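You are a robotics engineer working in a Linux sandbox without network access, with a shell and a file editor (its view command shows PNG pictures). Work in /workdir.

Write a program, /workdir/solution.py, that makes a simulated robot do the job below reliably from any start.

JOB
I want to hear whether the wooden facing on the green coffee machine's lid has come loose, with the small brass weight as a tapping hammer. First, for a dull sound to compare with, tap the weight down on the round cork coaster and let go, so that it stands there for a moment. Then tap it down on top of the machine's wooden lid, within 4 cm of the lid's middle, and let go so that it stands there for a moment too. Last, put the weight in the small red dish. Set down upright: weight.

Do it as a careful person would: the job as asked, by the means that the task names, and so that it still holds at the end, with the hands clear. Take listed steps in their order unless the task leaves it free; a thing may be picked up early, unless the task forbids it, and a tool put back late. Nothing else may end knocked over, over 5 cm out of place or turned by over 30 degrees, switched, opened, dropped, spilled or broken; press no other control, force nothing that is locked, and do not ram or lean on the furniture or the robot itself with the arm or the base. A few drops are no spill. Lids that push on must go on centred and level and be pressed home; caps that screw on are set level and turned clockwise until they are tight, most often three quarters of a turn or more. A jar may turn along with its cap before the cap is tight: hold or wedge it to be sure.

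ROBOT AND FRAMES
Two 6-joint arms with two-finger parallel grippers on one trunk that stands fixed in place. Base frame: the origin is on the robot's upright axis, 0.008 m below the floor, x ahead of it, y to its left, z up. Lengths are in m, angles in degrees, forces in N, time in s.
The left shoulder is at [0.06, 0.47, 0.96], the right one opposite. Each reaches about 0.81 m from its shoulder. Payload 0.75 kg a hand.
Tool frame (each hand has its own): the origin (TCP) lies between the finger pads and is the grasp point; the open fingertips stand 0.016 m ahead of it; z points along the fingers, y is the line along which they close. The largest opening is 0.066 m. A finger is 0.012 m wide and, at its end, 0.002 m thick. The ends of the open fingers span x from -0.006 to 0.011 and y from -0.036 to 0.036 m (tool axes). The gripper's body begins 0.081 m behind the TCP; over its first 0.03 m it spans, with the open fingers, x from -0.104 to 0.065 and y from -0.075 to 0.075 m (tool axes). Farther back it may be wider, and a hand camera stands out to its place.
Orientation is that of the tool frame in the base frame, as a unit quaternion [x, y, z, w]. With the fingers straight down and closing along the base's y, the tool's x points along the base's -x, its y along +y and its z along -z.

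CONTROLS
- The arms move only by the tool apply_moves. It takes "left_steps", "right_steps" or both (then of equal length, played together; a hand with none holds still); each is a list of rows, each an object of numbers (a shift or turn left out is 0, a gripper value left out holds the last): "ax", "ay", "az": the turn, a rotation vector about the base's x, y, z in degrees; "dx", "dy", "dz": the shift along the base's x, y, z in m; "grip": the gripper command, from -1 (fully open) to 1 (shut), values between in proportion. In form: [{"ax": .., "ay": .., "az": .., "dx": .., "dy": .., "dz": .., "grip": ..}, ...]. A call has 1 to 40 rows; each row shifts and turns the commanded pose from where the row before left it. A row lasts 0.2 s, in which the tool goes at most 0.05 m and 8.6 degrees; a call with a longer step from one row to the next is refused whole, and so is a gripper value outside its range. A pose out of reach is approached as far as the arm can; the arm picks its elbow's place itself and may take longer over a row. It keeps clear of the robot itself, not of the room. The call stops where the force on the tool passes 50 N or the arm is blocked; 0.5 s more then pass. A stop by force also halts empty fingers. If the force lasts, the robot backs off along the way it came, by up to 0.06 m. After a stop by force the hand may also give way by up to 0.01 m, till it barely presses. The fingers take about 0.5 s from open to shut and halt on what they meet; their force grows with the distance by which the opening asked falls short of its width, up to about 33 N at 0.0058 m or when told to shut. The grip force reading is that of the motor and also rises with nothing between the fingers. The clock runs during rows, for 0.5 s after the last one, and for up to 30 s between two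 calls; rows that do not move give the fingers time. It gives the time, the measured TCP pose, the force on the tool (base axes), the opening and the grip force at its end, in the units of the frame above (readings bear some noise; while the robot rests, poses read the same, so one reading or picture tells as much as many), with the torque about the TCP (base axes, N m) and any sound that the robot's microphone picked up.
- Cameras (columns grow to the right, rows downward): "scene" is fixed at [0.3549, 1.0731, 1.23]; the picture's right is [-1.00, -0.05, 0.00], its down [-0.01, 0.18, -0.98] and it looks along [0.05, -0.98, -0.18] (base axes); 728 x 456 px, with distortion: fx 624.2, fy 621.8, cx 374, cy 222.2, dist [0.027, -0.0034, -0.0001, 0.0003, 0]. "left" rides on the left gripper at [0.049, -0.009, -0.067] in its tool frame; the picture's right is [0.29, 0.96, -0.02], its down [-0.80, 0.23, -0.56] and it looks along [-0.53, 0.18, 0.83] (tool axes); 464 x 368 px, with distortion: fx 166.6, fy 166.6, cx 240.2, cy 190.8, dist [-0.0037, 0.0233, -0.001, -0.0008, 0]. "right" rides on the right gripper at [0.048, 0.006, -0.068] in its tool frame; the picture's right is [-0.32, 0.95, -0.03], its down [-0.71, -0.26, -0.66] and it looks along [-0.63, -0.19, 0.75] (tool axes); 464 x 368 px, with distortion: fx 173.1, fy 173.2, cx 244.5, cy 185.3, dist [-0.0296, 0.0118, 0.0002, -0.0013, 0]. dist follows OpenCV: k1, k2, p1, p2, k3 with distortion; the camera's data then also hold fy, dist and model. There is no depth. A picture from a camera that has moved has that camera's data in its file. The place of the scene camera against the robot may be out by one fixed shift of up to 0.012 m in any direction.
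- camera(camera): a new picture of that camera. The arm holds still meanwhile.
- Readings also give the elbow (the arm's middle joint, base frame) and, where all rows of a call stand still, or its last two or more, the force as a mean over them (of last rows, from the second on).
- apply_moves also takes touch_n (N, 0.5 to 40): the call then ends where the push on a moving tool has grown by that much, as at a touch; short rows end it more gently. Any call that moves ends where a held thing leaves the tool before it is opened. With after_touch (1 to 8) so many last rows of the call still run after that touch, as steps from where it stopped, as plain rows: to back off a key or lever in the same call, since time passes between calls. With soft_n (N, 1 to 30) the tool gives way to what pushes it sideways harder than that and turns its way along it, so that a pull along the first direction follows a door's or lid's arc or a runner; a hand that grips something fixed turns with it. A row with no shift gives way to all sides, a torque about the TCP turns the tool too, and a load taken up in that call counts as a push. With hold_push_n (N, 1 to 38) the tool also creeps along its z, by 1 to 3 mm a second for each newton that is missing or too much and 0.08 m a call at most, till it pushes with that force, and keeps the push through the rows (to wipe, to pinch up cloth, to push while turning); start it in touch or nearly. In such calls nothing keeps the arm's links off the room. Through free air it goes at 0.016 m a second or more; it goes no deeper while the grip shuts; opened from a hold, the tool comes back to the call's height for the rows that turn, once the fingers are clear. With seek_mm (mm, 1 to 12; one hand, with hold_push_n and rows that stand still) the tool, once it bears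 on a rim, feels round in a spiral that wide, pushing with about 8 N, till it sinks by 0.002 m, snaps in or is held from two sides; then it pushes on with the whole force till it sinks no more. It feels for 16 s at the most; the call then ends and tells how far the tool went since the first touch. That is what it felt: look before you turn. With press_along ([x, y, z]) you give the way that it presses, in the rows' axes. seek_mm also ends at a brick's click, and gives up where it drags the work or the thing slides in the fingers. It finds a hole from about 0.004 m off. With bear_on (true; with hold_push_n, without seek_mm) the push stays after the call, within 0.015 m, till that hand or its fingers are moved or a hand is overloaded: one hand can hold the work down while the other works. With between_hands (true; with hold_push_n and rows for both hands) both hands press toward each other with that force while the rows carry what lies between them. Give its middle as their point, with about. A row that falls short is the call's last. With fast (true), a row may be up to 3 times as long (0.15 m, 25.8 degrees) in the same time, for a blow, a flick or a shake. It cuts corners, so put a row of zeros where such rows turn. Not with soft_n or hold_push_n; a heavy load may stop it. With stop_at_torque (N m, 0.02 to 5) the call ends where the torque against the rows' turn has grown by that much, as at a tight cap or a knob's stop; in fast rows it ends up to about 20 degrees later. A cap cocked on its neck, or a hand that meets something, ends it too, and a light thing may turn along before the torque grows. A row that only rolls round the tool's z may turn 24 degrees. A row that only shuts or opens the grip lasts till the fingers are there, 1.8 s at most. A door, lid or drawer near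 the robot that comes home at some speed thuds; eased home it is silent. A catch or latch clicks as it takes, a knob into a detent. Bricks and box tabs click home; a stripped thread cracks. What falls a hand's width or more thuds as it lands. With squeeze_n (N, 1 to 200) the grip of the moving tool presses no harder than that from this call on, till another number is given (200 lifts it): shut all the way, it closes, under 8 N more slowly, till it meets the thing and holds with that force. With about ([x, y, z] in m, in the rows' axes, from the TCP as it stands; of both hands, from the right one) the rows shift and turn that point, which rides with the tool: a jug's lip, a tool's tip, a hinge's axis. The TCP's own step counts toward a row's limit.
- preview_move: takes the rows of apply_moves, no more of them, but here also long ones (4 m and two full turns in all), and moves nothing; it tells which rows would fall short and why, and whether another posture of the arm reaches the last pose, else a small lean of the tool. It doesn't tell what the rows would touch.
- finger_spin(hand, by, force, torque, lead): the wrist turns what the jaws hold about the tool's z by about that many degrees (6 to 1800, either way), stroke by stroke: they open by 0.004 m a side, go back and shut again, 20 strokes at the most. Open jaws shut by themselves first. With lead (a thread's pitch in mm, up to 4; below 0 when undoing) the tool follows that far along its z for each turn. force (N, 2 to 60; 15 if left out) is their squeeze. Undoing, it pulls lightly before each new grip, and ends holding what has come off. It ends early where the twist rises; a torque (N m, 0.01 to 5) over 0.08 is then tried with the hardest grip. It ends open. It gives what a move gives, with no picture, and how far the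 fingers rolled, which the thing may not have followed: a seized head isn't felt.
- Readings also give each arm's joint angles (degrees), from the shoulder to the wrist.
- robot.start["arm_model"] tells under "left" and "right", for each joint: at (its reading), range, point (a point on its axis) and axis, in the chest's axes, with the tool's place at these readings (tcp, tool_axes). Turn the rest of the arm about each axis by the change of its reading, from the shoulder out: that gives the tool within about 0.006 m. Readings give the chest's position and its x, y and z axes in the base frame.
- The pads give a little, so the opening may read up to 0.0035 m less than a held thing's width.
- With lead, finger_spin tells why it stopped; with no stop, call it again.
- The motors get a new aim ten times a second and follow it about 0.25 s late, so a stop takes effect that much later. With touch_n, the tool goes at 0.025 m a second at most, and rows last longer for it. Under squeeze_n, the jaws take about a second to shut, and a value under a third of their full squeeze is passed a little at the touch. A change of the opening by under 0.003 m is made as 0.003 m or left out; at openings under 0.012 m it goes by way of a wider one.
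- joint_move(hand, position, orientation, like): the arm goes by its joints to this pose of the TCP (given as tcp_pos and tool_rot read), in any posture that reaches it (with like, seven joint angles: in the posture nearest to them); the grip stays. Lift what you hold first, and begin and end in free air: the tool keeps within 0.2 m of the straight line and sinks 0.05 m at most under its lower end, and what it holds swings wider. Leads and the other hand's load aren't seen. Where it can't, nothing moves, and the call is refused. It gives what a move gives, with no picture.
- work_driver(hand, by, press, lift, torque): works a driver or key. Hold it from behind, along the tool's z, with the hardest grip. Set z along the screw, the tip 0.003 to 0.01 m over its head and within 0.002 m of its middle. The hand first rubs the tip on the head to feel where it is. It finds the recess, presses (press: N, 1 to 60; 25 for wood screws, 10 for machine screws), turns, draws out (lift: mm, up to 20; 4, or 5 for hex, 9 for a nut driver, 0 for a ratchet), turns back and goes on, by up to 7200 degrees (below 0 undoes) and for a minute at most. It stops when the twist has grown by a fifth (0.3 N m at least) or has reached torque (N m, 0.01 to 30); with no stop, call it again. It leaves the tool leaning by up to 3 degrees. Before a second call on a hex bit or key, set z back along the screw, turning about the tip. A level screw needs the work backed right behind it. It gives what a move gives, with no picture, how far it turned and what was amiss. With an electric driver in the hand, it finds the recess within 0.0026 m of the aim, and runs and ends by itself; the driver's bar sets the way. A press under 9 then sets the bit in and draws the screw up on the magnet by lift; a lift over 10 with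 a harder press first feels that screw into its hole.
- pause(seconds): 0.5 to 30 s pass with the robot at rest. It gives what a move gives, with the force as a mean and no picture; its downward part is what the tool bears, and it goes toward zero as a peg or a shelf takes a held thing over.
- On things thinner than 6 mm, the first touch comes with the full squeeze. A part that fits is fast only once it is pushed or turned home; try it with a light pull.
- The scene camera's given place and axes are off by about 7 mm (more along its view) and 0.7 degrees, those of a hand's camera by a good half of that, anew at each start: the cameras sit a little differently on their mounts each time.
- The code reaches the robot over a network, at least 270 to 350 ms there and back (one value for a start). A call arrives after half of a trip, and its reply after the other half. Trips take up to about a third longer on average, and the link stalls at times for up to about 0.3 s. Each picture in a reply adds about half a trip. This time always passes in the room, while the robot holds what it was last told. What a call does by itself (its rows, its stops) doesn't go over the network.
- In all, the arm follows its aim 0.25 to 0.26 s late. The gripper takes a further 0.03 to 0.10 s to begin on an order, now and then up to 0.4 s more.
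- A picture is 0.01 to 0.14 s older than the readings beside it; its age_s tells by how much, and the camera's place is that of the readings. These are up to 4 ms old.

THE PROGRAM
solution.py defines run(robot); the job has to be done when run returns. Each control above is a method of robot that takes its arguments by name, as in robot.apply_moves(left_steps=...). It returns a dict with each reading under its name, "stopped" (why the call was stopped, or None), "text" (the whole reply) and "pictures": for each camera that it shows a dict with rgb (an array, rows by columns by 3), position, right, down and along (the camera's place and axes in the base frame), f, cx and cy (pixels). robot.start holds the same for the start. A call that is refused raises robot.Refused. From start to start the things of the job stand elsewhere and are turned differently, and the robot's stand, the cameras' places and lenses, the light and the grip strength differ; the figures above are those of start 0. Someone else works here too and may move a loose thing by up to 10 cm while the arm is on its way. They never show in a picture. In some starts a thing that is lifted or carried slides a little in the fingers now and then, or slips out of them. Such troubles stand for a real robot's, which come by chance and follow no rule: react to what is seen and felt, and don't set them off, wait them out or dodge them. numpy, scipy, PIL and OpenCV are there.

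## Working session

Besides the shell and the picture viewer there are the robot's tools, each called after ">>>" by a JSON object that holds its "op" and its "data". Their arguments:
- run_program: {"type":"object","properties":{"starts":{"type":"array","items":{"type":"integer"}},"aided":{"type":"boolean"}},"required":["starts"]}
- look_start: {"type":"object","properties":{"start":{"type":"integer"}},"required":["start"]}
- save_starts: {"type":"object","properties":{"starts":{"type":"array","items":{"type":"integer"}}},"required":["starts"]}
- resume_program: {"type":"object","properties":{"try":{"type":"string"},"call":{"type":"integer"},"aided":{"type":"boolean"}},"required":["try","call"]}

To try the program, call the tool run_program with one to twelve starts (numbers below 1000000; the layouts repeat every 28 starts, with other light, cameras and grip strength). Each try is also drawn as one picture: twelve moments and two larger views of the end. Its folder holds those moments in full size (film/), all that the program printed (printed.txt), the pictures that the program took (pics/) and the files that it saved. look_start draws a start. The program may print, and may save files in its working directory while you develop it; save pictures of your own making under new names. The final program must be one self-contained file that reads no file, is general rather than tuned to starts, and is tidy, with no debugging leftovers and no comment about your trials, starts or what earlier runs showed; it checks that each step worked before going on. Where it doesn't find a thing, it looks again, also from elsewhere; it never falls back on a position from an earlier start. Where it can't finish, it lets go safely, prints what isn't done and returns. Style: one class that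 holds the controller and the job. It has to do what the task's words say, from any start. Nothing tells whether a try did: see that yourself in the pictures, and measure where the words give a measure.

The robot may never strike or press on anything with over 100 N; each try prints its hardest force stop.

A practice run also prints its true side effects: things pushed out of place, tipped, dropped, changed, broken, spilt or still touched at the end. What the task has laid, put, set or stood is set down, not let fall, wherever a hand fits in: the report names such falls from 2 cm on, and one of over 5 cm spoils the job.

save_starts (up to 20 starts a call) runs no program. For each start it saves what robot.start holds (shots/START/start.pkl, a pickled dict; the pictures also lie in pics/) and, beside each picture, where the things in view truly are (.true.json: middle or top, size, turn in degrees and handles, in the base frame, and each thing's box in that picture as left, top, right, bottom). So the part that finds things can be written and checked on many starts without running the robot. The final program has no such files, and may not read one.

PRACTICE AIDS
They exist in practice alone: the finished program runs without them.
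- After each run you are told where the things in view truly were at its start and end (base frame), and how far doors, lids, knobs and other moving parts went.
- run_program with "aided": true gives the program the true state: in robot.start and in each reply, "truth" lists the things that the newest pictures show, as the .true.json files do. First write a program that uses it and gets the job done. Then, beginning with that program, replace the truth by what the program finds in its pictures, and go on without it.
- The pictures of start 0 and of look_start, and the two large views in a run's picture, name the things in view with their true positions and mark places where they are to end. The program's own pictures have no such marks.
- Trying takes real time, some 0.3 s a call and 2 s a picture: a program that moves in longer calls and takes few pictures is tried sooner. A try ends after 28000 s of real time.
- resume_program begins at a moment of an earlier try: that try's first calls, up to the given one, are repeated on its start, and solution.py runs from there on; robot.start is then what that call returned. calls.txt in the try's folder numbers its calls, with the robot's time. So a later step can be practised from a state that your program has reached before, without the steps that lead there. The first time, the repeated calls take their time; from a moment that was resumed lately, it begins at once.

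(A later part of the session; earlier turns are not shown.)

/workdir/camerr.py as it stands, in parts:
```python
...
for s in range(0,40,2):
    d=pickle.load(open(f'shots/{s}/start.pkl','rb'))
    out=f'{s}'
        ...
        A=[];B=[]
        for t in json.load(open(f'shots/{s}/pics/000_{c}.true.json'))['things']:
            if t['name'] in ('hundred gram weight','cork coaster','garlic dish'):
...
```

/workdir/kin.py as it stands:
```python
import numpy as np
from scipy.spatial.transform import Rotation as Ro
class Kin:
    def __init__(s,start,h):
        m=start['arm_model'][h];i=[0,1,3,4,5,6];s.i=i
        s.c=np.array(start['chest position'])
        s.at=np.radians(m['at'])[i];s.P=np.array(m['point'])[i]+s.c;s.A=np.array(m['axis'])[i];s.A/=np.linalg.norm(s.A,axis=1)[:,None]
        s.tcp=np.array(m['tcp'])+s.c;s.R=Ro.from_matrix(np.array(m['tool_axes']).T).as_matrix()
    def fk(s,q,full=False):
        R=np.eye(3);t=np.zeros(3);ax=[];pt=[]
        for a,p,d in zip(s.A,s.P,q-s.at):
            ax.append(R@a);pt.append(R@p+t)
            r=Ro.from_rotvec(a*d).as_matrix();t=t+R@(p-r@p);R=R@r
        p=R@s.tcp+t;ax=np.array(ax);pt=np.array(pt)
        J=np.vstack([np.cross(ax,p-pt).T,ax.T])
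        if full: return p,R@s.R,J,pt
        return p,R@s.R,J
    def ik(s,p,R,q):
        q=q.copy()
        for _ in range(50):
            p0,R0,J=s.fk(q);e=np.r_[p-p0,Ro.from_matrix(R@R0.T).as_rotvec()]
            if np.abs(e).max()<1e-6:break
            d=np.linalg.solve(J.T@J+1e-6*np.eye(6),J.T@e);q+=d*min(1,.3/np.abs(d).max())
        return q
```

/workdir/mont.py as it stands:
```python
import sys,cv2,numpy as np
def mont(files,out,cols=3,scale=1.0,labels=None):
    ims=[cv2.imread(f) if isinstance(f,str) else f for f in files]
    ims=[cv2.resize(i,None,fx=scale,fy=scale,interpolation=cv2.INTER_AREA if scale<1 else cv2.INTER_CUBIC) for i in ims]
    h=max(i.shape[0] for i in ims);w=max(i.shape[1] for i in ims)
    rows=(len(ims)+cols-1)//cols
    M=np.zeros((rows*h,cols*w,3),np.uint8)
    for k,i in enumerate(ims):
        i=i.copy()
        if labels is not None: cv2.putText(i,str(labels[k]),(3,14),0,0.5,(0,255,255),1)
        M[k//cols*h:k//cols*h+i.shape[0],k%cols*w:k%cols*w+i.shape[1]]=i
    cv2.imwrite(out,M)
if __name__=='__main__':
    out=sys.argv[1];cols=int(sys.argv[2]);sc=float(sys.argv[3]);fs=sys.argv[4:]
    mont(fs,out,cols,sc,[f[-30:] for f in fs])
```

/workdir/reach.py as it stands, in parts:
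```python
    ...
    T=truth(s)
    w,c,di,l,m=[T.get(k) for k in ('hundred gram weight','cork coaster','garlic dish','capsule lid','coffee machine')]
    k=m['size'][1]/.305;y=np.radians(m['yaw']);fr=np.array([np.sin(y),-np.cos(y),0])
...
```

```bash
cd /workdir && cat > logs.py <<'E'
import pickle,numpy as np,cv2,glob
from mont import mont
def pics(run):
    L=pickle.load(open(f'runs/{run}/log.pkl','rb'))
    out=[]
    for e in L:
        if e['tag'].startswith('cam'):
            c,p=list(e['r']['pictures'].items())[0]
            out.append(dict(tag=e['tag'][4:],cam=c,pic=p,last=e['last'],truth={t['name']:t for t in e['r'].get('truth',[])},e=e))
    return L,out
E
python3 - <<'E'
from logs import *
L,P=pics('004_start4')
P=[p for p in P if p['cam']!='scene' and 'again' not in p['tag']]
mont([p['pic']['rgb'][...,::-1] for p in P],'tmp/a.png',5,0.85,[p['cam']+' '+p['tag'] for p in P])
for r in ('004_start7','004_start12'):
    L,P=pics(r);last=None
    for e in L:
        T={t['name']:t['centre'] for t in e['r'].get('truth',[]) if t['name'] in ('hundred gram weight','cork coaster','garlic dish')}
        if len(T)==3 and T!=last: print(r,e['tag'],e['last']['time_s'],e['last']['left_tcp_pos'],e['last']['right_tcp_pos'],list(T.values()));last=T
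E
```

```text
004_start7 start 0.0 [0.2589, 0.1317, 1.1666] [0.2764, -0.09, 1.1658] [[0.339, 0.024, 0.793], [0.338, -0.104, 0.78], [0.368, 0.149, 0.793]]
004_start7 go 29.3 [0.3263, 0.0459, 0.8491] [0.3017, -0.4729, 1.1644] [[0.323, 0.009, 0.793], [0.338, -0.104, 0.78], [0.368, 0.149, 0.793]]
004_start7 pause 30.7 [0.3264, 0.0455, 0.8481] [0.3017, -0.4729, 1.1644] [[0.298, -0.015, 0.793], [0.338, -0.104, 0.78], [0.368, 0.149, 0.793]]
004_start12 start 0.0 [0.3004, 0.4705, 1.1571] [0.2999, -0.4697, 1.1573] [[0.331, 0.149, 0.845], [0.358, -0.069, 0.832], [0.599, 0.176, 0.846]]
004_start12 go 40.6 [0.3467, -0.0456, 0.8794] [0.3001, -0.4697, 1.1581] [[0.331, 0.149, 0.845], [0.358, -0.07, 0.832], [0.599, 0.176, 0.846]]
004_start12 pause 41.9 [0.3472, -0.0464, 0.8786] [0.3001, -0.4697, 1.1581] [[0.331, 0.149, 0.845], [0.387, -0.129, 0.832], [0.599, 0.176, 0.846]]
```

View /workdir/tmp/a.png

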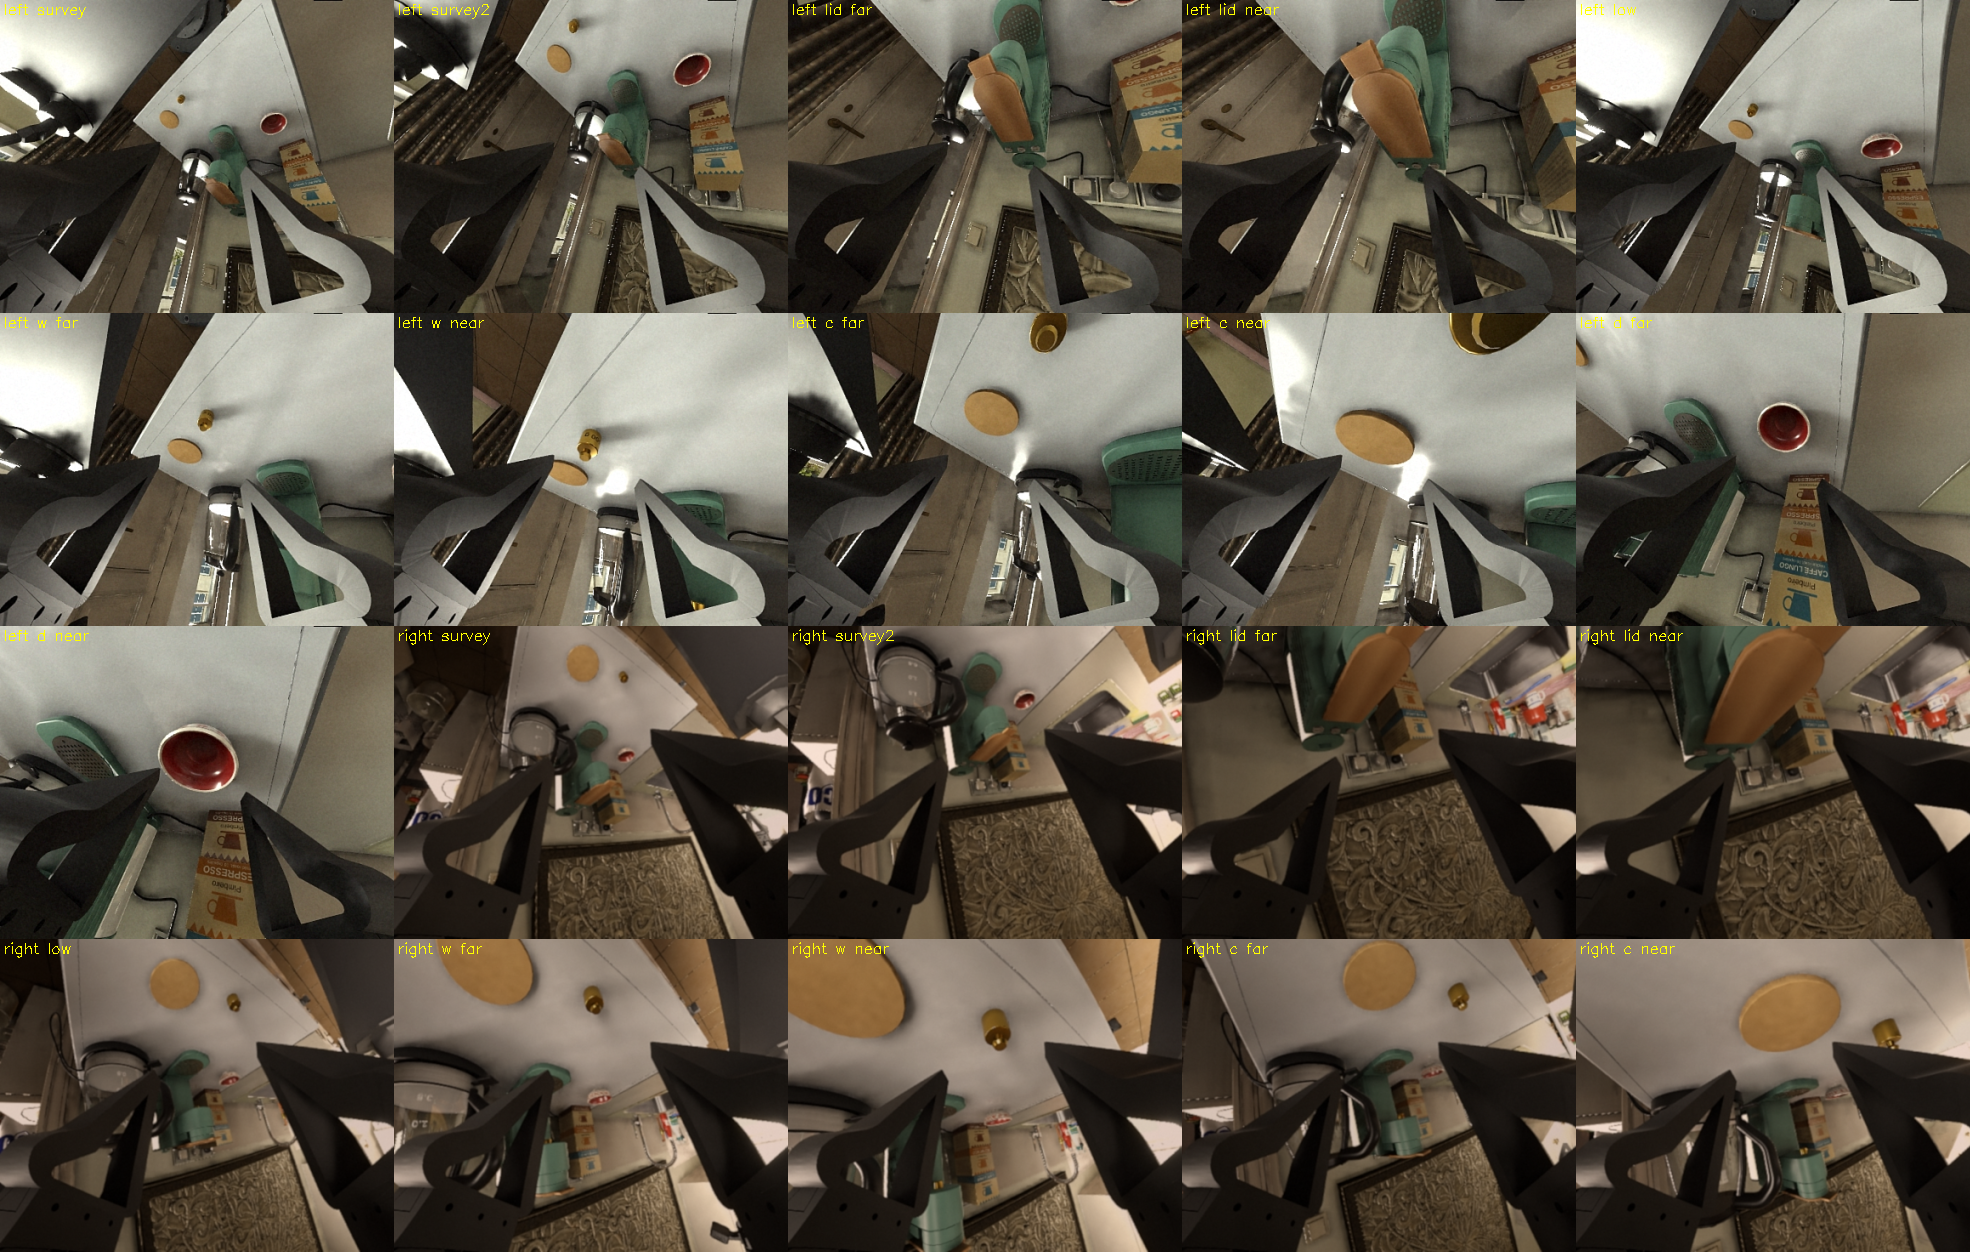

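```bash
cd /workdir && python3 - <<'E'
from logs import *
from kin import *
np.set_printoptions(precision=2,suppress=True,linewidth=200)
for run,h in (('004_start4','left'),('004_start22','right')):
    L,P=pics(run);K=Kin(L[0]['r'],h)
    for e in L[1:]:
        if e['h']!=h or e['tag']!='step':continue
        r=e['r'];q=np.radians(r[h+'_joint angles'])[K.i]
        qc=K.ik(e['p'],e['R'],q);p,_,J=K.fk(q)
        print(np.degrees(q)[[0,1,2,4]],'lag',np.degrees(qc-q)[[0,1,2,4]],'err',((r[h+'_tcp_pos']-e['p'])*1e3).round(1),'z %.1f'%(r[h+'_tcp_pos'][2]*1e3),'F',r[h+'_wrist_force'],'tau',(-J.T@np.r_[r[h+'_wrist_force'],r[h+'_torque']])[[1,2,4]])
    print()
E
```

```text
[63.8 38.5 81.6 22.7] lag [ 0.26 -0.99 -2.11  0.34] err [ -6.   10.7 -24.4] z 848.1 F [0.1, -0.2, -6.3] tau [-4.05 -2.53 -0.93]
[63.8 38.5 81.6 22.6] lag [ 0.26 -0.76 -2.    0.1 ] err [ -5.7  10.2 -21.6] z 848.4 F [1.0, -1.5, -5.1] tau [-3.4  -1.85 -0.8 ]
[63.8 38.5 81.6 22.2] lag [ 0.26 -0.52 -1.9   0.16] err [ -5.3   9.4 -18.5] z 849.0 F [2.0, -2.0, -3.2] tau [-2.14 -0.86 -0.42]
[63.8 38.5 81.6 21.9] lag [ 0.26 -0.29 -1.8   0.13] err [ -4.8   8.4 -15. ] z 850.0 F [-0.6, 0.6, -1.9] tau [-1.68 -1.4  -0.79]
[63.8 38.5 81.6 21.5] lag [ 0.26 -0.05 -1.7   0.2 ] err [ -4.3   7.8 -12. ] z 850.5 F [0.1, 0.2, -0.5] tau [-0.77 -0.68 -0.52]
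[63.8 38.5 81.6 21.2] lag [ 0.26  0.19 -1.61  0.16] err [-3.7  7.  -8.6] z 851.4 F [1.7, -4.1, -0.3] tau [-0.12  0.82  0.23]
[63.8 38.5 81.6 20.9] lag [ 0.26  0.43 -1.53  0.14] err [-3.5  6.3 -5.7] z 851.8 F [0.7, -3.0, 1.7] tau [0.97 1.17 0.27]
[63.8 38.5 81.7 20.5] lag [ 0.26  0.68 -1.54  0.21] err [-3.   5.8 -2.5] z 852.5 F [2.3, -5.2, 3.2] tau [2.12 2.5  0.8 ]
[63.8 38.5 81.7 20.1] lag [ 0.26  0.92 -1.47  0.28] err [-2.5  4.6  0.9] z 853.4 F [3.0, -5.3, 4.8] tau [3.17 3.25 1.09]
[63.8 38.6 81.7 19.8] lag [ 0.26  1.07 -1.39  0.26] err [-2.3  4.1  3.1] z 853.1 F [1.6, -3.2, 4.8] tau [2.91 2.49 0.71]
[63.8 38.7 82.  19.5] lag [ 0.26  1.22 -1.62  0.24] err [-2.8  4.7  3. ] z 850.5 F [0.5, -2.5, 5.7] tau [3.38 2.53 0.68]
[63.8 39.  82.  19.2] lag [ 0.26  1.18 -1.56  0.22] err [-2.6  4.8  2.9] z 847.9 F [-0.5, -2.4, 5.0] tau [2.88 2.09 0.48]
[63.8 39.  82.  19.2] lag [ 0.26  0.92 -1.62  0.54] err [-2.7  4.8  0.3] z 847.8 F [-0.2, 0.4, 4.0] tau [2.38 1.35 0.39]
[63.8 39.  82.  19.3] lag [ 0.26  0.67 -1.69  0.76] err [-2.9  5.1 -2.5] z 847.5 F [0.0, 1.4, 1.3] tau [1.05 0.5  0.37]
[63.8 39.  82.  19.6] lag [ 0.26  0.42 -1.77  0.78] err [-3.4  5.3 -5.8] z 846.7 F [1.1, -1.5, 0.2] tau [0.72 1.04 0.71]
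[63.8 39.  82.  20. ] lag [ 0.26  0.18 -1.84  0.71] err [-3.8  6.5 -9. ] z 846.0 F [-0.8, 3.6, -1.2] tau [-0.75 -1.17 -0.29]
[63.8 39.  82.  20.3] lag [ 0.26 -0.07 -1.93  0.74] err [ -3.9   7.3 -12. ] z 845.5 F [0.7, -1.3, -3.1] tau [-1.34 -0.32  0.25]
[63.8 39.  82.  20.7] lag [ 0.26 -0.31 -2.01  0.66] err [ -4.4   8.2 -15.5] z 844.5 F [-0.8, 3.2, -3.6] tau [-2.2  -1.98 -0.55]
[63.8 39.  82.  21. ] lag [ 0.26 -0.55 -2.1   0.69] err [ -5.1   9.  -18.5] z 844.0 F [-1.3, 2.8, -5.0] tau [-3.06 -2.49 -0.73]
[63.8 39.  82.  21.2] lag [ 0.26 -0.79 -2.2   0.83] err [ -5.5   9.7 -21.7] z 843.3 F [-0.4, 2.7, -6.7] tau [-4.07 -3.   -0.87]
[63.8 39.  81.8 21.7] lag [ 0.26 -1.02 -2.1   0.66] err [ -5.6   9.8 -24. ] z 843.5 F [-1.6, 4.4, -8.0] tau [-5.07 -4.1  -1.32]
[63.8 39.  81.8 22. ] lag [ 0.26 -1.26 -2.2   0.7 ] err [ -5.8  10.3 -26.5] z 843.5 F [-0.6, 1.0, -8.2] tau [-4.8  -3.1  -0.81]
[63.8 38.8 81.6 22.4] lag [ 0.26 -1.29 -2.11  0.64] err [ -5.6  10.3 -27. ] z 845.5 F [-1.1, 3.6, -8.6] tau [-5.28 -4.   -1.2 ]
[63.8 38.5 81.5 22.6] lag [ 0.26 -1.21 -2.12  0.78] err [ -5.2  10.1 -26.2] z 848.8 F [0.7, 0.1, -9.1] tau [-5.17 -3.   -0.66]

[ 49.9  -4.8 138.3   8.3] lag [ 0.71  9.24 -2.17 -8.82] err [-16.8 -19.5  31.4] z 900.9 F [-0.1, 0.9, -3.0] tau [-1.54 -1.25 -0.75]
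[ 49.9  -4.8 138.3   7.7] lag [ 0.71  9.68 -2.06 -8.78] err [-15.5 -18.5  35. ] z 902.0 F [-2.9, -1.4, 0.2] tau [-0.56 -1.46 -0.94]
[ 49.9  -4.8 138.3   7. ] lag [ 0.71 10.13 -1.94 -8.64] err [-14. -17.  39.] z 903.5 F [-2.6, -2.9, 4.6] tau [ 1.09 -0.25 -0.47]
[ 49.8  -4.4 138.3   6.4] lag [ 0.81 10.18 -1.83 -8.6 ] err [-13.4 -16.   40.2] z 902.2 F [-0.7, -0.8, 5.7] tau [1.71 1.18 0.14]
[ 49.8  -4.  138.3   5.9] lag [ 0.81 10.23 -1.73 -8.66] err [-12.7 -15.3  41. ] z 900.5 F [0.0, -0.5, 6.4] tau [1.98 1.62 0.3 ]
[ 49.8  -3.6 138.5   5.3] lag [ 0.81 10.29 -1.83 -8.62] err [-12.4 -15.3  41.7] z 898.7 F [3.2, 0.5, 6.6] tau [2.27 2.75 0.88]
[ 49.8  -3.3 138.9   4.6] lag [ 0.81 10.46 -2.14 -8.48] err [-12.8 -16.1  41.3] z 895.8 F [2.7, 0.2, 6.5] tau [2.18 2.48 0.75]
[ 49.8  -2.8 138.9   4.3] lag [ 0.81 10.42 -2.05 -8.73] err [-12.7 -16.   41.3] z 893.3 F [1.0, -2.3, 5.9] tau [1.74 1.14 0.23]
[ 49.8  -2.3 139.    3.6] lag [ 0.81 10.39 -2.07 -8.59] err [-11.8 -15.5  41.6] z 891.1 F [3.2, 0.1, 5.9] tau [2.04 2.41 0.79]
[ 49.8  -1.8 139.1   3. ] lag [ 0.81 10.37 -2.09 -8.54] err [-11.7 -15.5  41.3] z 888.3 F [3.3, -0.6, 6.0] tau [2.02 2.22 0.71]
[ 49.8  -1.5 139.3   2.5] lag [ 0.8  10.55 -2.22  3.59] err [-11.7 -16.4  41.6] z 886.1 F [3.3, -1.1, 6.1] tau [2.03 2.1  0.72]
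[ 50.   -1.  139.5   2. ] lag [ 0.6  10.53 -2.35  4.65] err [-12.3 -15.8  41.5] z 883.5 F [4.9, -1.1, 4.6] tau [1.56 2.   0.82]
[ 50.   -1.  139.5   2. ] lag [ 0.6  10.05 -2.42  4.09] err [-12.8 -15.1  38.9] z 883.4 F [0.2, 1.3, 1.3] tau [0.9  1.17 0.61]
[ 50.1  -1.1 139.4   2.4] lag [ 0.5   9.67 -2.39  3.14] err [-13.8 -15.2  36.1] z 883.1 F [3.2, 5.8, -2.4] tau [-0.06  2.02  0.87]
[ 49.9  -1.1 139.4   2.9] lag [ 0.7   9.19 -2.47  2.09] err [-14.3 -16.3  32.7] z 882.2 F [0.8, 4.6, -4.5] tau [-1.02  0.44  0.24]
[ 49.9  -1.2 139.4   3.5] lag [ 0.71  8.82 -2.55 -7.93] err [-15.4 -17.6  29.5] z 881.5 F [1.7, 7.0, -7.5] tau [-1.96  0.38  0.21]
[ 49.9  -1.6 139.4   4. ] lag [ 0.71  8.76 -2.64 -7.88] err [-15.6 -18.9  28.5] z 883.0 F [-0.7, 3.4, -9.8] tau [-3.13 -1.98 -0.57]
[ 49.9  -2.  139.4   4.7] lag [ 0.71  8.69 -2.73 -8.02] err [-16.3 -19.6  27.7] z 884.7 F [-1.7, 2.1, -10.2] tau [-3.39 -2.73 -0.85]
[ 49.9  -2.5 139.3   5.2] lag [ 0.71  8.73 -2.73 -7.96] err [-16.8 -19.8  27.2] z 886.7 F [-2.5, 2.1, -10.1] tau [-3.41 -2.94 -0.98]
[ 49.9  -2.9 139.    5.8] lag [ 0.71  8.68 -2.53 -8.  ] err [-16.4 -19.7  27.4] z 889.4 F [-0.5, 2.5, -9.1] tau [-2.9  -2.02 -0.52]
[ 49.9  -3.3 138.8   6.5] lag [ 0.71  8.63 -2.44 -8.14] err [-16.4 -19.5  27.6] z 892.1 F [-1.3, 1.3, -10.5] tau [-3.56 -3.07 -0.92]
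[ 49.8  -3.7 138.5   7.1] lag [ 0.81  8.58 -2.26 -8.18] err [-15.9 -19.   27.7] z 894.7 F [-0.6, 1.2, -11.5] tau [-3.95 -3.33 -0.99]
[ 49.8  -4.  138.3   7.6] lag [ 0.81  8.44 -2.17 -8.12] err [-15.8 -18.9  27.4] z 896.9 F [-1.8, 1.3, -11.0] tau [-3.78 -3.4  -1.06]
[ 49.8  -4.5 138.1   8.3] lag [ 0.8   8.5  -2.1  -8.26] err [-15.6 -19.2  27.8] z 899.8 F [-0.6, 0.9, -10.5] tau [-3.57 -3.1  -0.88]
```

```bash
cd /workdir && python3 - <<'E'
from logs import *
from kin import *
np.set_printoptions(precision=2,suppress=True,linewidth=200)
std=None
for run in ('004_start4','004_start7','004_start12','004_start22'):
    L,P=pics(run)
    for e in L[1:]:
        r=e['r'];h=e['h']
        ex=[l for l in r['text'].split('\n') if not l.startswith(('left_','right_','time_s','chest','taken','left joints allow','right joints allow'))]
        if ex: print(run,e['tag'],h,r['time_s'],ex,r[h+'_joint angles'])
        if run=='004_start22' and h=='right' and e['tag']=='go':
            print('   ',r['time_s'],e['p'],((r[h+'_tcp_pos']-e['p'])*1e3).round(0),(Ro.from_quat(r[h+'_tool_rot'])*Ro.from_matrix(e['R']).inv()).as_rotvec(degrees=True).round(1),r[h+'_joint angles'])
E
```

```text
004_start7 go right 132.3 ["right hand out of reach, approached as far as the arm can: row 2 (row 2: the arm can't take that pose from this posture; short by 0.005 m and 0.0 degrees)"] [52.6, 7.7, 0.0, 132.0, 30.9, 1.5, -31.0]
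    3.1 [ 0.3  -0.47  1.16] [ 0. -1.  3.] [0.6 0.7 0. ] [-0.7, -18.8, 0.0, 89.5, 0.6, 110.1, -0.6]
    97.3 [ 0.3  -0.17  1.17] [-2. -6.  0.] [ 0.1  1.2 -0.2] [50.3, -6.0, 0.0, 77.6, 1.2, 89.1, -0.5]
    100.8 [ 0.36 -0.14  1.17] [-4. -2.  4.] [0.1 0.5 0.7] [47.4, -4.3, 0.0, 79.9, 1.0, 69.6, -1.0]
    104.8 [ 0.52 -0.08  1.15] [-5. -0. -2.] [0.3 0.5 0.9] [40.0, 31.2, 0.0, 34.9, 1.1, 79.1, -0.9]
    108.2 [ 0.54 -0.06  1.09] [-4. -1.  2.] [0.4 0.8 0.6] [39.9, 36.9, 0.0, 35.2, 1.1, 73.3, -0.6]
    112.9 [ 0.28 -0.17  1.12] [ 1.  1. -2.] [-0.   1.   0.3] [53.1, -15.5, 0.0, 100.4, 1.2, 65.8, -1.0]
    114.9 [ 0.28 -0.15  1.  ] [-2. -5.  7.] [0.8 0.4 0.2] [54.8, -12.2, 0.0, 118.9, 1.7, 43.0, -1.7]
    119.3 [ 0.42 -0.04  0.93] [-8. -3. -1.] [0.3 0.8 0.6] [50.2, 23.6, 0.0, 87.2, 1.6, 39.5, -1.4]
    122.7 [ 0.44 -0.02  0.86] [-7. -5. -0.] [-0.1  1.1  0.5] [50.1, 34.1, 0.0, 84.4, 1.8, 32.4, -1.6]
    126.2 [ 0.42 -0.04  0.93] [ -3.  -3. -18.] [-0.7  1.6  0.4] [49.8, 25.9, 0.0, 86.5, 1.8, 39.3, -1.8]
    130.4 [ 0.28 -0.15  1.  ] [ 1. -1. -4.] [-0.4  1.3  0.3] [54.6, -9.8, 0.0, 118.3, 1.7, 42.6, -1.9]
    132.3 [ 0.29 -0.18  0.91] [-2. -2.  7.] [0.7 0.6 0.7] [49.8, -9.4, 0.0, 140.1, 9.9, 9.4, -10.5]
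004_start22 go right 135.8 ["right hand out of reach, approached as far as the arm can: row 2 (row 2: the arm can't take that pose from this posture; short by 0.014 m and 0.0 degrees)"] [50.1, -1.1, 0.0, 140.3, 22.5, 1.9, -22.8]
    135.8 [ 0.31 -0.16  0.84] [-15. -20.  37.] [-0.4  0.8  0. ] [50.1, -1.1, 0.0, 140.3, 22.5, 1.9, -22.8]
    139.3 [ 0.31 -0.16  0.87] [-17. -20.  28.] [-0.8  1.7  0.6] [49.9, -4.7, 0.0, 138.4, 10.3, 8.2, -10.7]
    167.3 [ 0.29 -0.18  0.91] [-11. -13.  32.] [-0.1  1.1  0.6] [49.8, -15.6, 0.0, 139.5, 5.0, 16.9, -5.5]
    170.9 [ 0.28 -0.15  1.  ] [-13. -19.  36.] [0.2 0.5 0.2] [55.1, -16.6, 0.0, 117.3, 0.9, 49.5, -0.9]
    178.3 [ 0.3  -0.47  1.16] [-12. -14.  38.] [ 0.8 -0.1  0.3] [-4.2, -18.8, 0.0, 82.2, 0.9, 116.6, -4.2]
```

```bash
cd /workdir && cat > vis0.py <<'E'
import numpy as np,cv2
class View:
    def __init__(s,p):
        s.rgb=p['rgb'];s.pos=np.array(p['position'],float);R=np.c_[p['right'],p['down'],p['along']];u,_,v=np.linalg.svd(R);s.R=u@v
        s.K=np.array([[p['f'],0,p['cx']],[0,p.get('fy',p['f']),p['cy']],[0,0,1.]]);s.dist=np.array(p.get('dist',np.zeros(5)),float)
    def px(s,X):
        c=(np.atleast_2d(X)-s.pos)@s.R
        uv=cv2.projectPoints(c,np.zeros(3),np.zeros(3),s.K,s.dist)[0][:,0]
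        uv[(c[:,2]<=0.3*np.linalg.norm(c,axis=1))]=-1e4
        return uv
    def white(s):
        g=np.array([(x,y,.8) for x in np.arange(.27,.5,.01) for y in np.arange(-.15,.2,.01)])
        uv=s.px(g).round().astype(int);h,w=s.rgb.shape[:2];uv=uv[(uv>=0).all(1)&(uv<[w,h]).all(1)]
        c=s.rgb[uv[:,1],uv[:,0]].astype(float);c=c[(c.max(1)<245)&(c.min(1)>.6*c.max(1))&(c.min(1)>60)]
        return np.median(c,0) if len(c)>20 else None
def feats(rgb,white):
    L=np.log(cv2.GaussianBlur(rgb.astype(np.float32),(0,0),.7)/white+.03)
    return L[...,0]-L[...,1],L[...,1]-L[...,2],L[...,1]
E
python3 - <<'E'
from vis0 import *
import pickle,json
from mont import mont
np.set_printoptions(precision=2,suppress=True,linewidth=200)
ims=[]
for s in range(40):
    d=pickle.load(open(f'shots/{s}/start.pkl','rb'))
    for c in ('scene','left'):
        v=View(d['pictures'][c]);w=v.white()
        if w is None: continue
        a,b,l=feats(v.rgb,w);im=np.full((200,200,3),255,np.uint8)
        for k in (0,.5,1,1.5): cv2.line(im,(int(20+k*100),0),(int(20+k*100),200),(200,200,200));cv2.line(im,(0,int(180-k*100)),(200,int(180-k*100)),(200,200,200))
        n=0
        for t in json.load(open(f'shots/{s}/pics/000_{c}.true.json'))['things'][::-1]:
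            col={'hundred gram weight':(0,0,0),'cork coaster':(0,140,255),'garlic dish':(0,0,255),'capsule lid':(255,0,0)}.get(t['name'])
            if col is None or 'box' not in t: continue
            x0,y0,x1,y1=t['box'];A=a[y0:y1,x0:x1].ravel();B=b[y0:y1,x0:x1].ravel();n+=1
            im[np.clip(180-B*100,0,199).astype(int),np.clip(20+A*100,0,199).astype(int)]=col
        cv2.putText(im,f'{s}{c}',(100,20),0,.5,(0,0,0))
        if n>=3: ims.append(im)
mont(ims[:48],'tmp/a.png',8,1)
E
```

```text
(no output)
```

View /workdir/tmp/a.png

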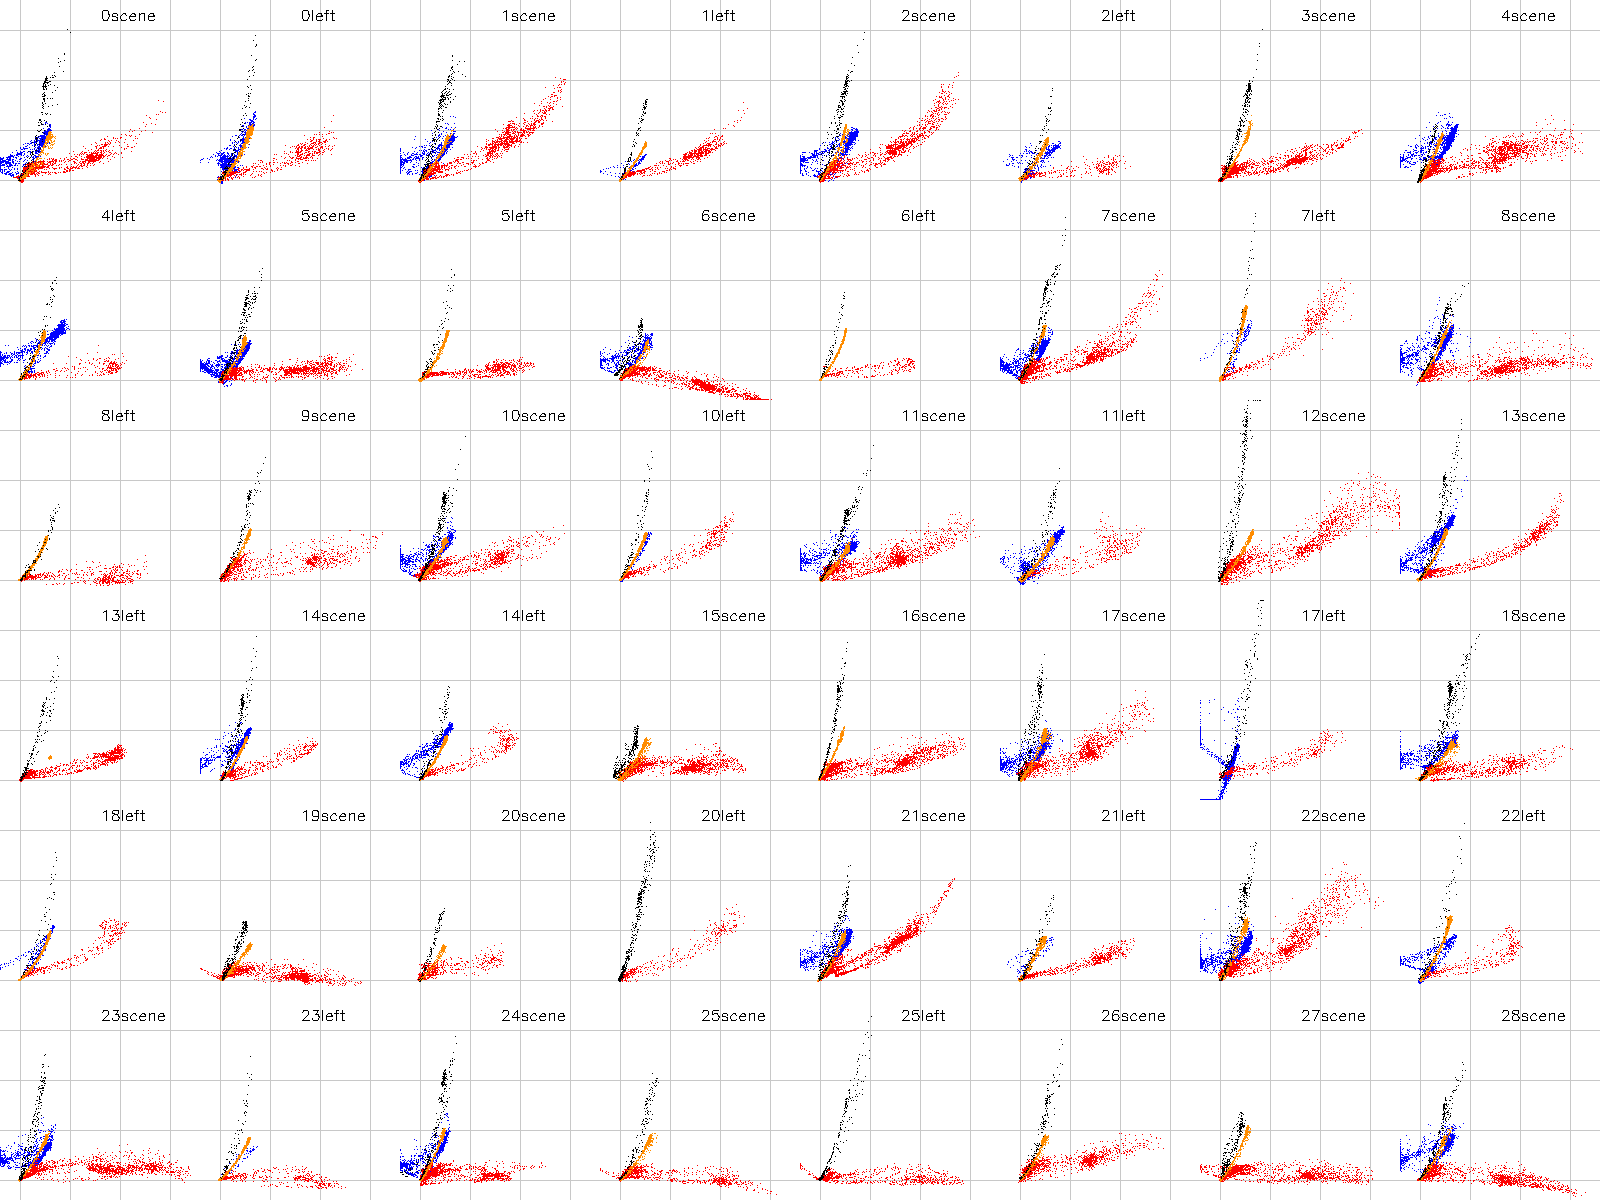

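```bash
cd /workdir && cat > errfit.py <<'E'
from logs import *
from kin import *
from vis0 import *
from scipy.optimize import least_squares
import sys
np.set_printoptions(precision=2,suppress=True,linewidth=200)
AN=np.arange(16)*np.pi/8;DIR=np.c_[np.cos(AN),np.sin(AN)]
t_=np.arange(48)*np.pi/24
def ring(r,z): return np.c_[r*np.cos(t_),r*np.sin(t_),np.full(48,z)]
def shape(name,g):
    if name=='w': return np.vstack([ring(g[0],0),ring(g[0],g[1]),ring(g[2],g[3])])
    if name=='c': return np.vstack([ring(g[4],0),ring(g[4],.0055)])
    return ring(g[5],g[6])
G0=np.array([.0113,.020,.006,.031,.0396,.034,.031])
NM={'w':'hundred gram weight','c':'cork coaster','d':'garlic dish'}
def sightings(run):
    L,P=pics(run);white={};out=[];T={t['name']:t for t in L[0]['r']['truth']}
    k=T['coffee machine']['size'][1]/.305
    for p in P:
        T.update(p['truth'])
        h=p['cam']
        if h=='scene':continue
        v=View(p['pic']);w=v.white()
        if w is not None: white[h]=w
        a,b,l=feats(v.rgb,white[h]);red=(a>.42)&(a>b*.9)&(l+a>-1.8);warm=(a+b>.38)&(a>.04)&(b>.18)&~red&(l+a>-1.6)
        dark=cv2.dilate(cv2.morphologyEx(((l+a<-.9)&~warm&~red).astype('uint8'),cv2.MORPH_OPEN,np.ones((5,5))),np.ones((9,9)))
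        S=[]
        for n,m in (('w',warm),('c',warm),('d',red)):
            t=T[NM[n]];foot=np.r_[t['centre'][:2],t['foot_top_z'][0]]
            uv=v.px(foot+shape(n,G0)*k)
            if uv.min()<-30 or uv[:,0].max()>490 or uv[:,1].max()>400: continue
            area=cv2.contourArea(cv2.convexHull(uv.astype('float32')))
            best=None
            for c in cv2.findContours(m.astype('uint8'),cv2.RETR_EXTERNAL,cv2.CHAIN_APPROX_NONE)[0]:
                A=cv2.contourArea(c)+len(c)/2;dd=np.linalg.norm(c[:,0].mean(0)-uv.mean(0))
                if .65<A/area<1.5 and dd<40 and cv2.contourArea(c)>.85*cv2.contourArea(cv2.convexHull(c)) and (best is None or dd<best[0]): best=(dd,c[:,0])
            if best is None: continue
            c=best[1];u=cv2.undistortPoints(c.astype(float)[:,None],v.K,v.dist)[:,0]*v.K[0,0]
            j=(u@DIR.T).argmax(0);sup=(u@DIR.T).max(0)+.3;e=c[j]
            ok=(e.min(1)>1)&(e[:,0]<462)&(e[:,1]<366)&(dark[e[:,1],e[:,0]]==0)
            if ok.sum()>6: S.append((n,foot,DIR[ok],sup[ok]))
        r=p['last'];Rt=Ro.from_quat(r[h+'_tool_rot']).as_matrix()
        K=Kin(L[0]['r'],h);q=np.radians(r[h+'_joint angles'])[K.i];_,_,J,pt=K.fk(q,True)
        qc=K.ik(p['e']['p'],p['e']['R'],q)
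        out.append(dict(h=h,tag=p['tag'],v=v,S=S,q=q,J=J,pt=pt,tcp=np.array(r[h+'_tcp_pos']),Rt=Rt,k=k,lag=qc-q))
    return out
def res(o,tw,mount,g):
    v=o['v'];D=Ro.from_rotvec(tw[3:]).as_matrix()
    pos=o['tcp']+tw[:3]+D@(v.pos-o['tcp']+o['Rt']@mount[:3]);R=D@Ro.from_rotvec(o['Rt']@mount[3:]).as_matrix()@v.R
    out=[np.zeros(0)]
    for n,foot,d,sup in o['S']:
        c=(foot+shape(n,g)*o['k']-pos)@R;u=c[:,:2]/c[:,2:]*v.K[0,0]
        out.append((u@d.T).max(0)-sup)
    return np.concatenate(out)
if __name__=='__main__':
  for run in sys.argv[1:]:
    O=sightings(run)
    for h in ('left','right'):
        oo=[o for o in O if o['h']==h and o['S']]
        def tw(o,x):
            lever=np.cross(o['tcp']-.05*o['Rt'][:,2]-o['pt'],[0,0,-1.]);tau=(lever*o['J'][3:].T).sum(1)
            return o['J']@(x[:6]+tau*x[19:25])
        def f(x):
            return np.concatenate([res(o,tw(o,x),x[6:12],G0+x[12:19]) for o in oo]+[x[:6]/.03,x[6:9]/.004,x[9:12]/.007,x[12:19]/.001,x[19:25]/.05])
        s=least_squares(f,np.zeros(25),loss='soft_l1',x_scale=.01);x=s.x
        print(run,h,'q',np.degrees(x[:6]),'sag',np.degrees(x[19:25]),'mount',x[6:9]*1e3,np.degrees(x[9:12]),'geo',(G0+x[12:19])*1e3)
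        print('   rms',[(o['tag'][:6],''.join(a[0] for a in o['S']),round(float(np.sqrt((res(o,tw(o,x),x[6:12],G0+x[12:19])**2).mean())),1)) for o in oo])
        for o in oo:
            if o['tag'] in('survey','w near','c near'): print('     ',o['tag'],tw(o,x)[:3]*1e3,np.degrees(tw(o,x)[3:]))
E
python3 errfit.py 004_start4 004_start7 004_start12 004_start22 | tr -d "',"
```

```text
004_start4 left q [-1.66  0.28 -0.43  4.36  1.45 -0.27] sag [-0.   -0.31 -0.08 -0.22  2.94  0.  ] mount [0.21 7.26 2.97] [-0.14  0.1  -0.02] geo [ 9.66 21.17  5.49 30.54 37.94 35.24 28.94]
   rms [(survey wcd 0.5) (survey wcd 0.4) (low wcd 0.5) (w far wc 0.5) (w near wc 0.5) (w far  wc 0.5) (c far c 0.4) (c near c 0.4) (c far  c 0.5) (d far d 0.5) (d near d 0.6) (d far  d 0.4) (low ag wcd 0.6)]
      survey [-5.53  0.42  0.21] [-1.58  3.96  0.05]
      w near [ 6.4   5.88 -1.08] [-0.42  3.64  3.96]
      c near [10.36  7.43 -1.56] [-0.37  3.82  3.67]
004_start4 right q [-1.24 -0.74 -0.14  4.5  -0.51 -0.7 ] sag [-0.    0.43 -0.32 -0.04  0.23  0.  ] mount [ 2.04 -4.89 -0.04] [ 0.27 -0.11  0.  ] geo [10.2  19.77  4.49 30.1  38.42 32.44 31.26]
   rms [(survey wc 0.6) (survey d 0.8) (low wc 0.4) (w far w 0.5) (w near w 0.5) (w far  w 0.4) (c far wc 0.3) (c near wc 0.5) (c far  wc 0.3) (low ag wc 0.4)]
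      survey [-5.79  4.64  6.04] [3.58 2.32 0.78]
      w near [6.01 1.26 6.89] [ 2.64  2.25 -3.37]
      c near [10.44 -2.98  6.55] [ 2.39  0.97 -4.31]
004_start7 left q [ 0.42  0.3  -1.16 -0.73  0.88  3.22] sag [ 0.   -0.03  0.92 -0.04 -0.16 -0.01] mount [ 6.48 -2.48 -0.5 ] [-0.44 -0.   -0.07] geo [10.65 20.88  4.84 30.6  39.33 35.24 30.44]
   rms [(survey wcd 0.4) (survey wc 0.4) (low wcd 0.4) (w far wc 0.3) (w far  wc 0.4) (c far c 0.4) (c near c 0.6) (c far  wc 0.5) (d far wcd 0.4) (d near d 0.4) (d far  wcd 0.4) (low ag wcd 0.4)]
      survey [-0.46  0.14  2.25] [0.07 0.48 2.83]
      c near [-2.73 -3.28  0.61] [-0.31  1.45  1.63]
004_start7 right q [-0.25 -0.21 -0.21  0.86 -0.21  1.76] sag [-0.    0.28  1.05 -0.07 -3.32  0.01] mount [-2.65  0.37  1.3 ] [-0.33  0.02  0.05] geo [10.6  19.37  4.43 30.44 38.84 33.87 31.28]
   rms [(survey wcd 0.5) (survey d 0.5) (low wc 0.3) (w far wd 0.5) (w near wd 0.7) (w far  w 0.6) (c far wc 0.3) (c near wc 0.4) (c far  wc 0.3) (low ag wc 0.3)]
      survey [-0.66  1.33  0.34] [ 1.12  0.89 -1.64]
      w near [1.34 0.13 0.65] [ 1.08  1.18 -2.29]
      c near [ 2.49 -1.05  1.11] [ 1.2   0.94 -2.44]
004_start12 left q [-0.91 -1.57  0.05  2.11 -0.31 -2.08] sag [ 0.    1.03  0.25 -0.15  1.98  0.01] mount [4.75 4.87 3.98] [ 0.53 -0.01  0.03] geo [ 9.95 20.26  3.99 30.46 37.56 34.69 32.33]
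   rms [(survey wcd 0.6) (survey cd 0.6) (low wc 0.3) (w far w 0.3) (w near w 0.4) (w far  w 0.3) (c far c 0.9) (c near c 0.8) (c far  c 0.5) (d far d 0.4) (d near d 0.5) (d far  d 0.4) (low ag wc 0.6)]
      survey [-3.4   2.17  7.36] [-1.82  0.24 -1.68]
      w near [3.27 1.74 7.79] [-1.32 -0.28  0.4 ]
      c near [6.47 2.47 9.57] [-1.1  -0.03  0.37]
004_start12 right q [ 1.15  0.07  0.33 -2.94 -2.16 -1.52] sag [ 0.   -0.55 -0.84 -0.03  1.67 -0.  ] mount [-1.43 -1.29  2.52] [ 0.18 -0.01 -0.05] geo [10.51 19.99  4.62 31.02 38.48 32.15 31.23]
   rms [(survey wcd 0.6) (survey wd 0.4) (low c 0.4) (w far w 0.3) (w near w 0.5) (w far  w 0.3) (c far wc 0.5) (c far  c 0.4) (low ag c 0.4)]
      survey [5.96 3.25 2.99] [-0.4  -3.93  1.69]
      w near [-2.06  7.97  6.45] [ 0.64 -4.26  2.96]
004_start22 left q [-0.68 -0.95 -0.13  0.91 -1.6   2.4 ] sag [ 0.    0.54 -0.19  0.39 -0.8  -0.02] mount [11.65 -3.89  2.06] [ 0.77 -0.07 -0.1 ] geo [10.46 19.39  4.34 30.29 39.08 34.78 30.22]
   rms [(survey wcd 0.9) (survey wcd 0.6) (low wc 0.4) (w far wcd 0.4) (w near wcd 0.7) (w far  wcd 0.5) (c far c 0.7) (c near c 1.1) (c far  c 0.8) (d far d 0.9) (d near d 2.3) (d far  d 1.0) (low ag wc 0.5)]
      survey [ 3.02 -1.49  8.14] [-3.01 -0.33  2.71]
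      w near [ 8.77 -2.32 10.79] [-3.14 -0.04  3.24]
      c near [ 8.8  -3.71 12.11] [-3.17  1.11  3.03]
004_start22 right q [ 0.04 -0.09 -0.91  0.26  2.53 -2.81] sag [-0.    0.39  0.82 -0.05  2.6   0.  ] mount [-6.62 -3.28  9.84] [ 0.01 -0.91 -0.06] geo [10.06 20.14  5.03 29.36 38.66 31.53 30.94]
   rms [(survey wcd 0.5) (survey wd 0.4) (low wc 0.5) (w far w 0.4) (w near w 0.7) (w far  w 0.4) (c far wc 0.5) (c near wc 0.6) (c far  wc 0.5) (low ag wc 0.4)]
      survey [-5.71 -5.05  0.44] [-2.01  0.76  2.83]
      w near [-4.11 -3.12 -1.99] [-2.38  0.55  2.44]
      c near [-4.67  0.6  -2.14] [-1.97  0.6   2.71]
```

```bash
cd /workdir && cat > fing.py <<'E'
from logs import *
from vis0 import *
from scipy.spatial.transform import Rotation as Ro
from scipy.optimize import least_squares
from scipy.ndimage import map_coordinates
np.set_printoptions(precision=2,suppress=True,linewidth=200)
def proj(v,X):
    c=(X-v.pos)@v.R;x,y=c[...,0]/c[...,2],c[...,1]/c[...,2];r=x*x+y*y;k1,k2,p1,p2,k3=v.dist;g=1+r*(k1+r*(k2+r*k3))
    return np.stack([v.K[0,0]*(x*g+2*p1*x*y+p2*(r+2*x*x))+v.K[0,2],v.K[1,1]*(y*g+p1*(r+2*y*y)+2*p2*x*y)+v.K[1,2]],-1)
def model(g):
    x1,x2,z,s1,s2,s3,th=g;P=[];T=[]
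    for s in (1,-1):
        A=np.array([x1,s*.033,z]);B=np.array([x2,s*.033,z]);C=B+[0,s*th,0]
        for p,q,n in ((A+.022*np.array([-s1,0,-1]),A,10),(A,B,4),(C,C+.022*np.array([s2,s*s3,-1]),10)):
            t=(np.arange(n)+1)/(n+1);P.append(p+t[:,None]*(q-p));T.append(np.tile(s*(q-p)/np.linalg.norm(q-p),(n,1)))
    return np.vstack(P),np.vstack(T)
def normals(v,P,T):
    d=proj(v,P+T*1e-4)-proj(v,P);d/=np.linalg.norm(d,axis=-1,keepdims=True);return np.stack([-d[...,1],d[...,0]],-1)
def samp(im,uv): return map_coordinates(im,[uv[...,1],uv[...,0]],order=1,mode='nearest')
def toolview(p,r,h):
    v=View(p);Rt=Ro.from_quat(r[h+'_tool_rot']).as_matrix();v.pos=Rt.T@(v.pos-r[h+'_tcp_pos']);v.R=Rt.T@v.R
    v.g=cv2.GaussianBlur(v.rgb.astype('float32').mean(2),(0,0),.8);return v
def search(v,g):
    P,T=model(g);N=normals(v,P,T);best=np.zeros(3)
    for st,n in ((.0012,10),(.0003,5)):
        S=best+np.stack(np.meshgrid(*[np.arange(-n,n+1)*st]*3),-1).reshape(-1,3);uv=proj(v,P-S[:,None])
        a,b=samp(v.g,uv+1.5*N),samp(v.g,uv-1.5*N);sc=np.clip((b-a)/(a+b+10),-.1,.3).mean(1);best=S[sc.argmax()]
    return best,sc.max()
if __name__=='__main__':
    V=[]
    for s in range(40):
        d=pickle.load(open(f'shots/{s}/start.pkl','rb'))
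        for h in ('left','right'): V.append(toolview(d['pictures'][h],d,h))
    g=np.array([-.002,.006,.016,.25,.45,.25,.001])
    for it in range(3):
        R=[search(v,g) for v in V];use=[i for i in range(len(V)) if R[i][1]>.1];P,T=model(g);obs=[]
        for i in use:
            v=V[i];uv=proj(v,P-R[i][0]);N=normals(v,P-R[i][0],T);t=np.arange(-4,4.01,.2)
            pr=samp(v.g,uv+(t-.5)[:,None,None]*N)-samp(v.g,uv+(t+.5)[:,None,None]*N)
            obs.append((uv+t[pr.argmax(0)][:,None]*N,N,pr.max(0)>5))
        def f(x):
            P,_=model(x[:7]);S=x[7:].reshape(-1,3)
            return np.concatenate([((proj(V[i],P-s)-o[0])*o[1]).sum(1)*o[2] for i,s,o in zip(use,S,obs)]+[x[7:]/.008])
        s=least_squares(f,np.r_[g,np.concatenate([R[i][0] for i in use])],loss='soft_l1',x_scale='jac',max_nfev=8);g=s.x[:7];S=s.x[7:].reshape(-1,3)
        print(len(use),g*1e3,np.median(np.abs(s.fun)),'shift mean',S.mean(0)*1e3,'sd',S.std(0)*1e3,'max',np.abs(S).max(0)*1e3,np.mean([r[1] for r in R]))
    print('cam frame sd',np.std([V[i].R.T@s for i,s in zip(use,S)],0)*1e3)
    ims=[];P,_=model(g)
    for i,s in list(zip(use,S))[:6]:
        v=V[i];im=cv2.resize(v.rgb[110:260,110:360,::-1],None,fx=2.5,fy=2.5,interpolation=cv2.INTER_CUBIC);im=((im/255)**.6*255).astype('uint8')
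        for u in proj(v,P-s): cv2.circle(im,tuple(((u-110+.5)*2.5).astype(int).tolist()),1,(0,0,255),-1)
        ims.append(im)
    mont(ims,'tmp/a.png',3,1)
E
time python3 fing.py
```

```text
80 [ -1.2    8.69  17.03 177.52 265.12 338.8    1.68] 0.3297590369858122 shift mean [ 0.06 -0.22 -0.23] sd [3.48 2.64 5.96] max [ 8.22  6.48 13.93] 0.2096818
80 [ -1.13   8.75  16.96 173.52 225.7  382.52   1.78] 0.29722650480511226 shift mean [ 0.04 -0.14  0.06] sd [3.31 2.57 5.24] max [ 8.37  6.58 13.59] 0.242306
80 [ -1.09   8.77  16.73 176.05 220.22 391.77   1.78] 0.2932625362244904 shift mean [ 0.09 -0.19 -0.29] sd [3.39 2.5  5.46] max [ 9.17  6.56 13.86] 0.24310908
cam frame sd [2.52 2.82 5.77]
real	0m24.905s
user	0m27.395s
sys	0m0.920s
```

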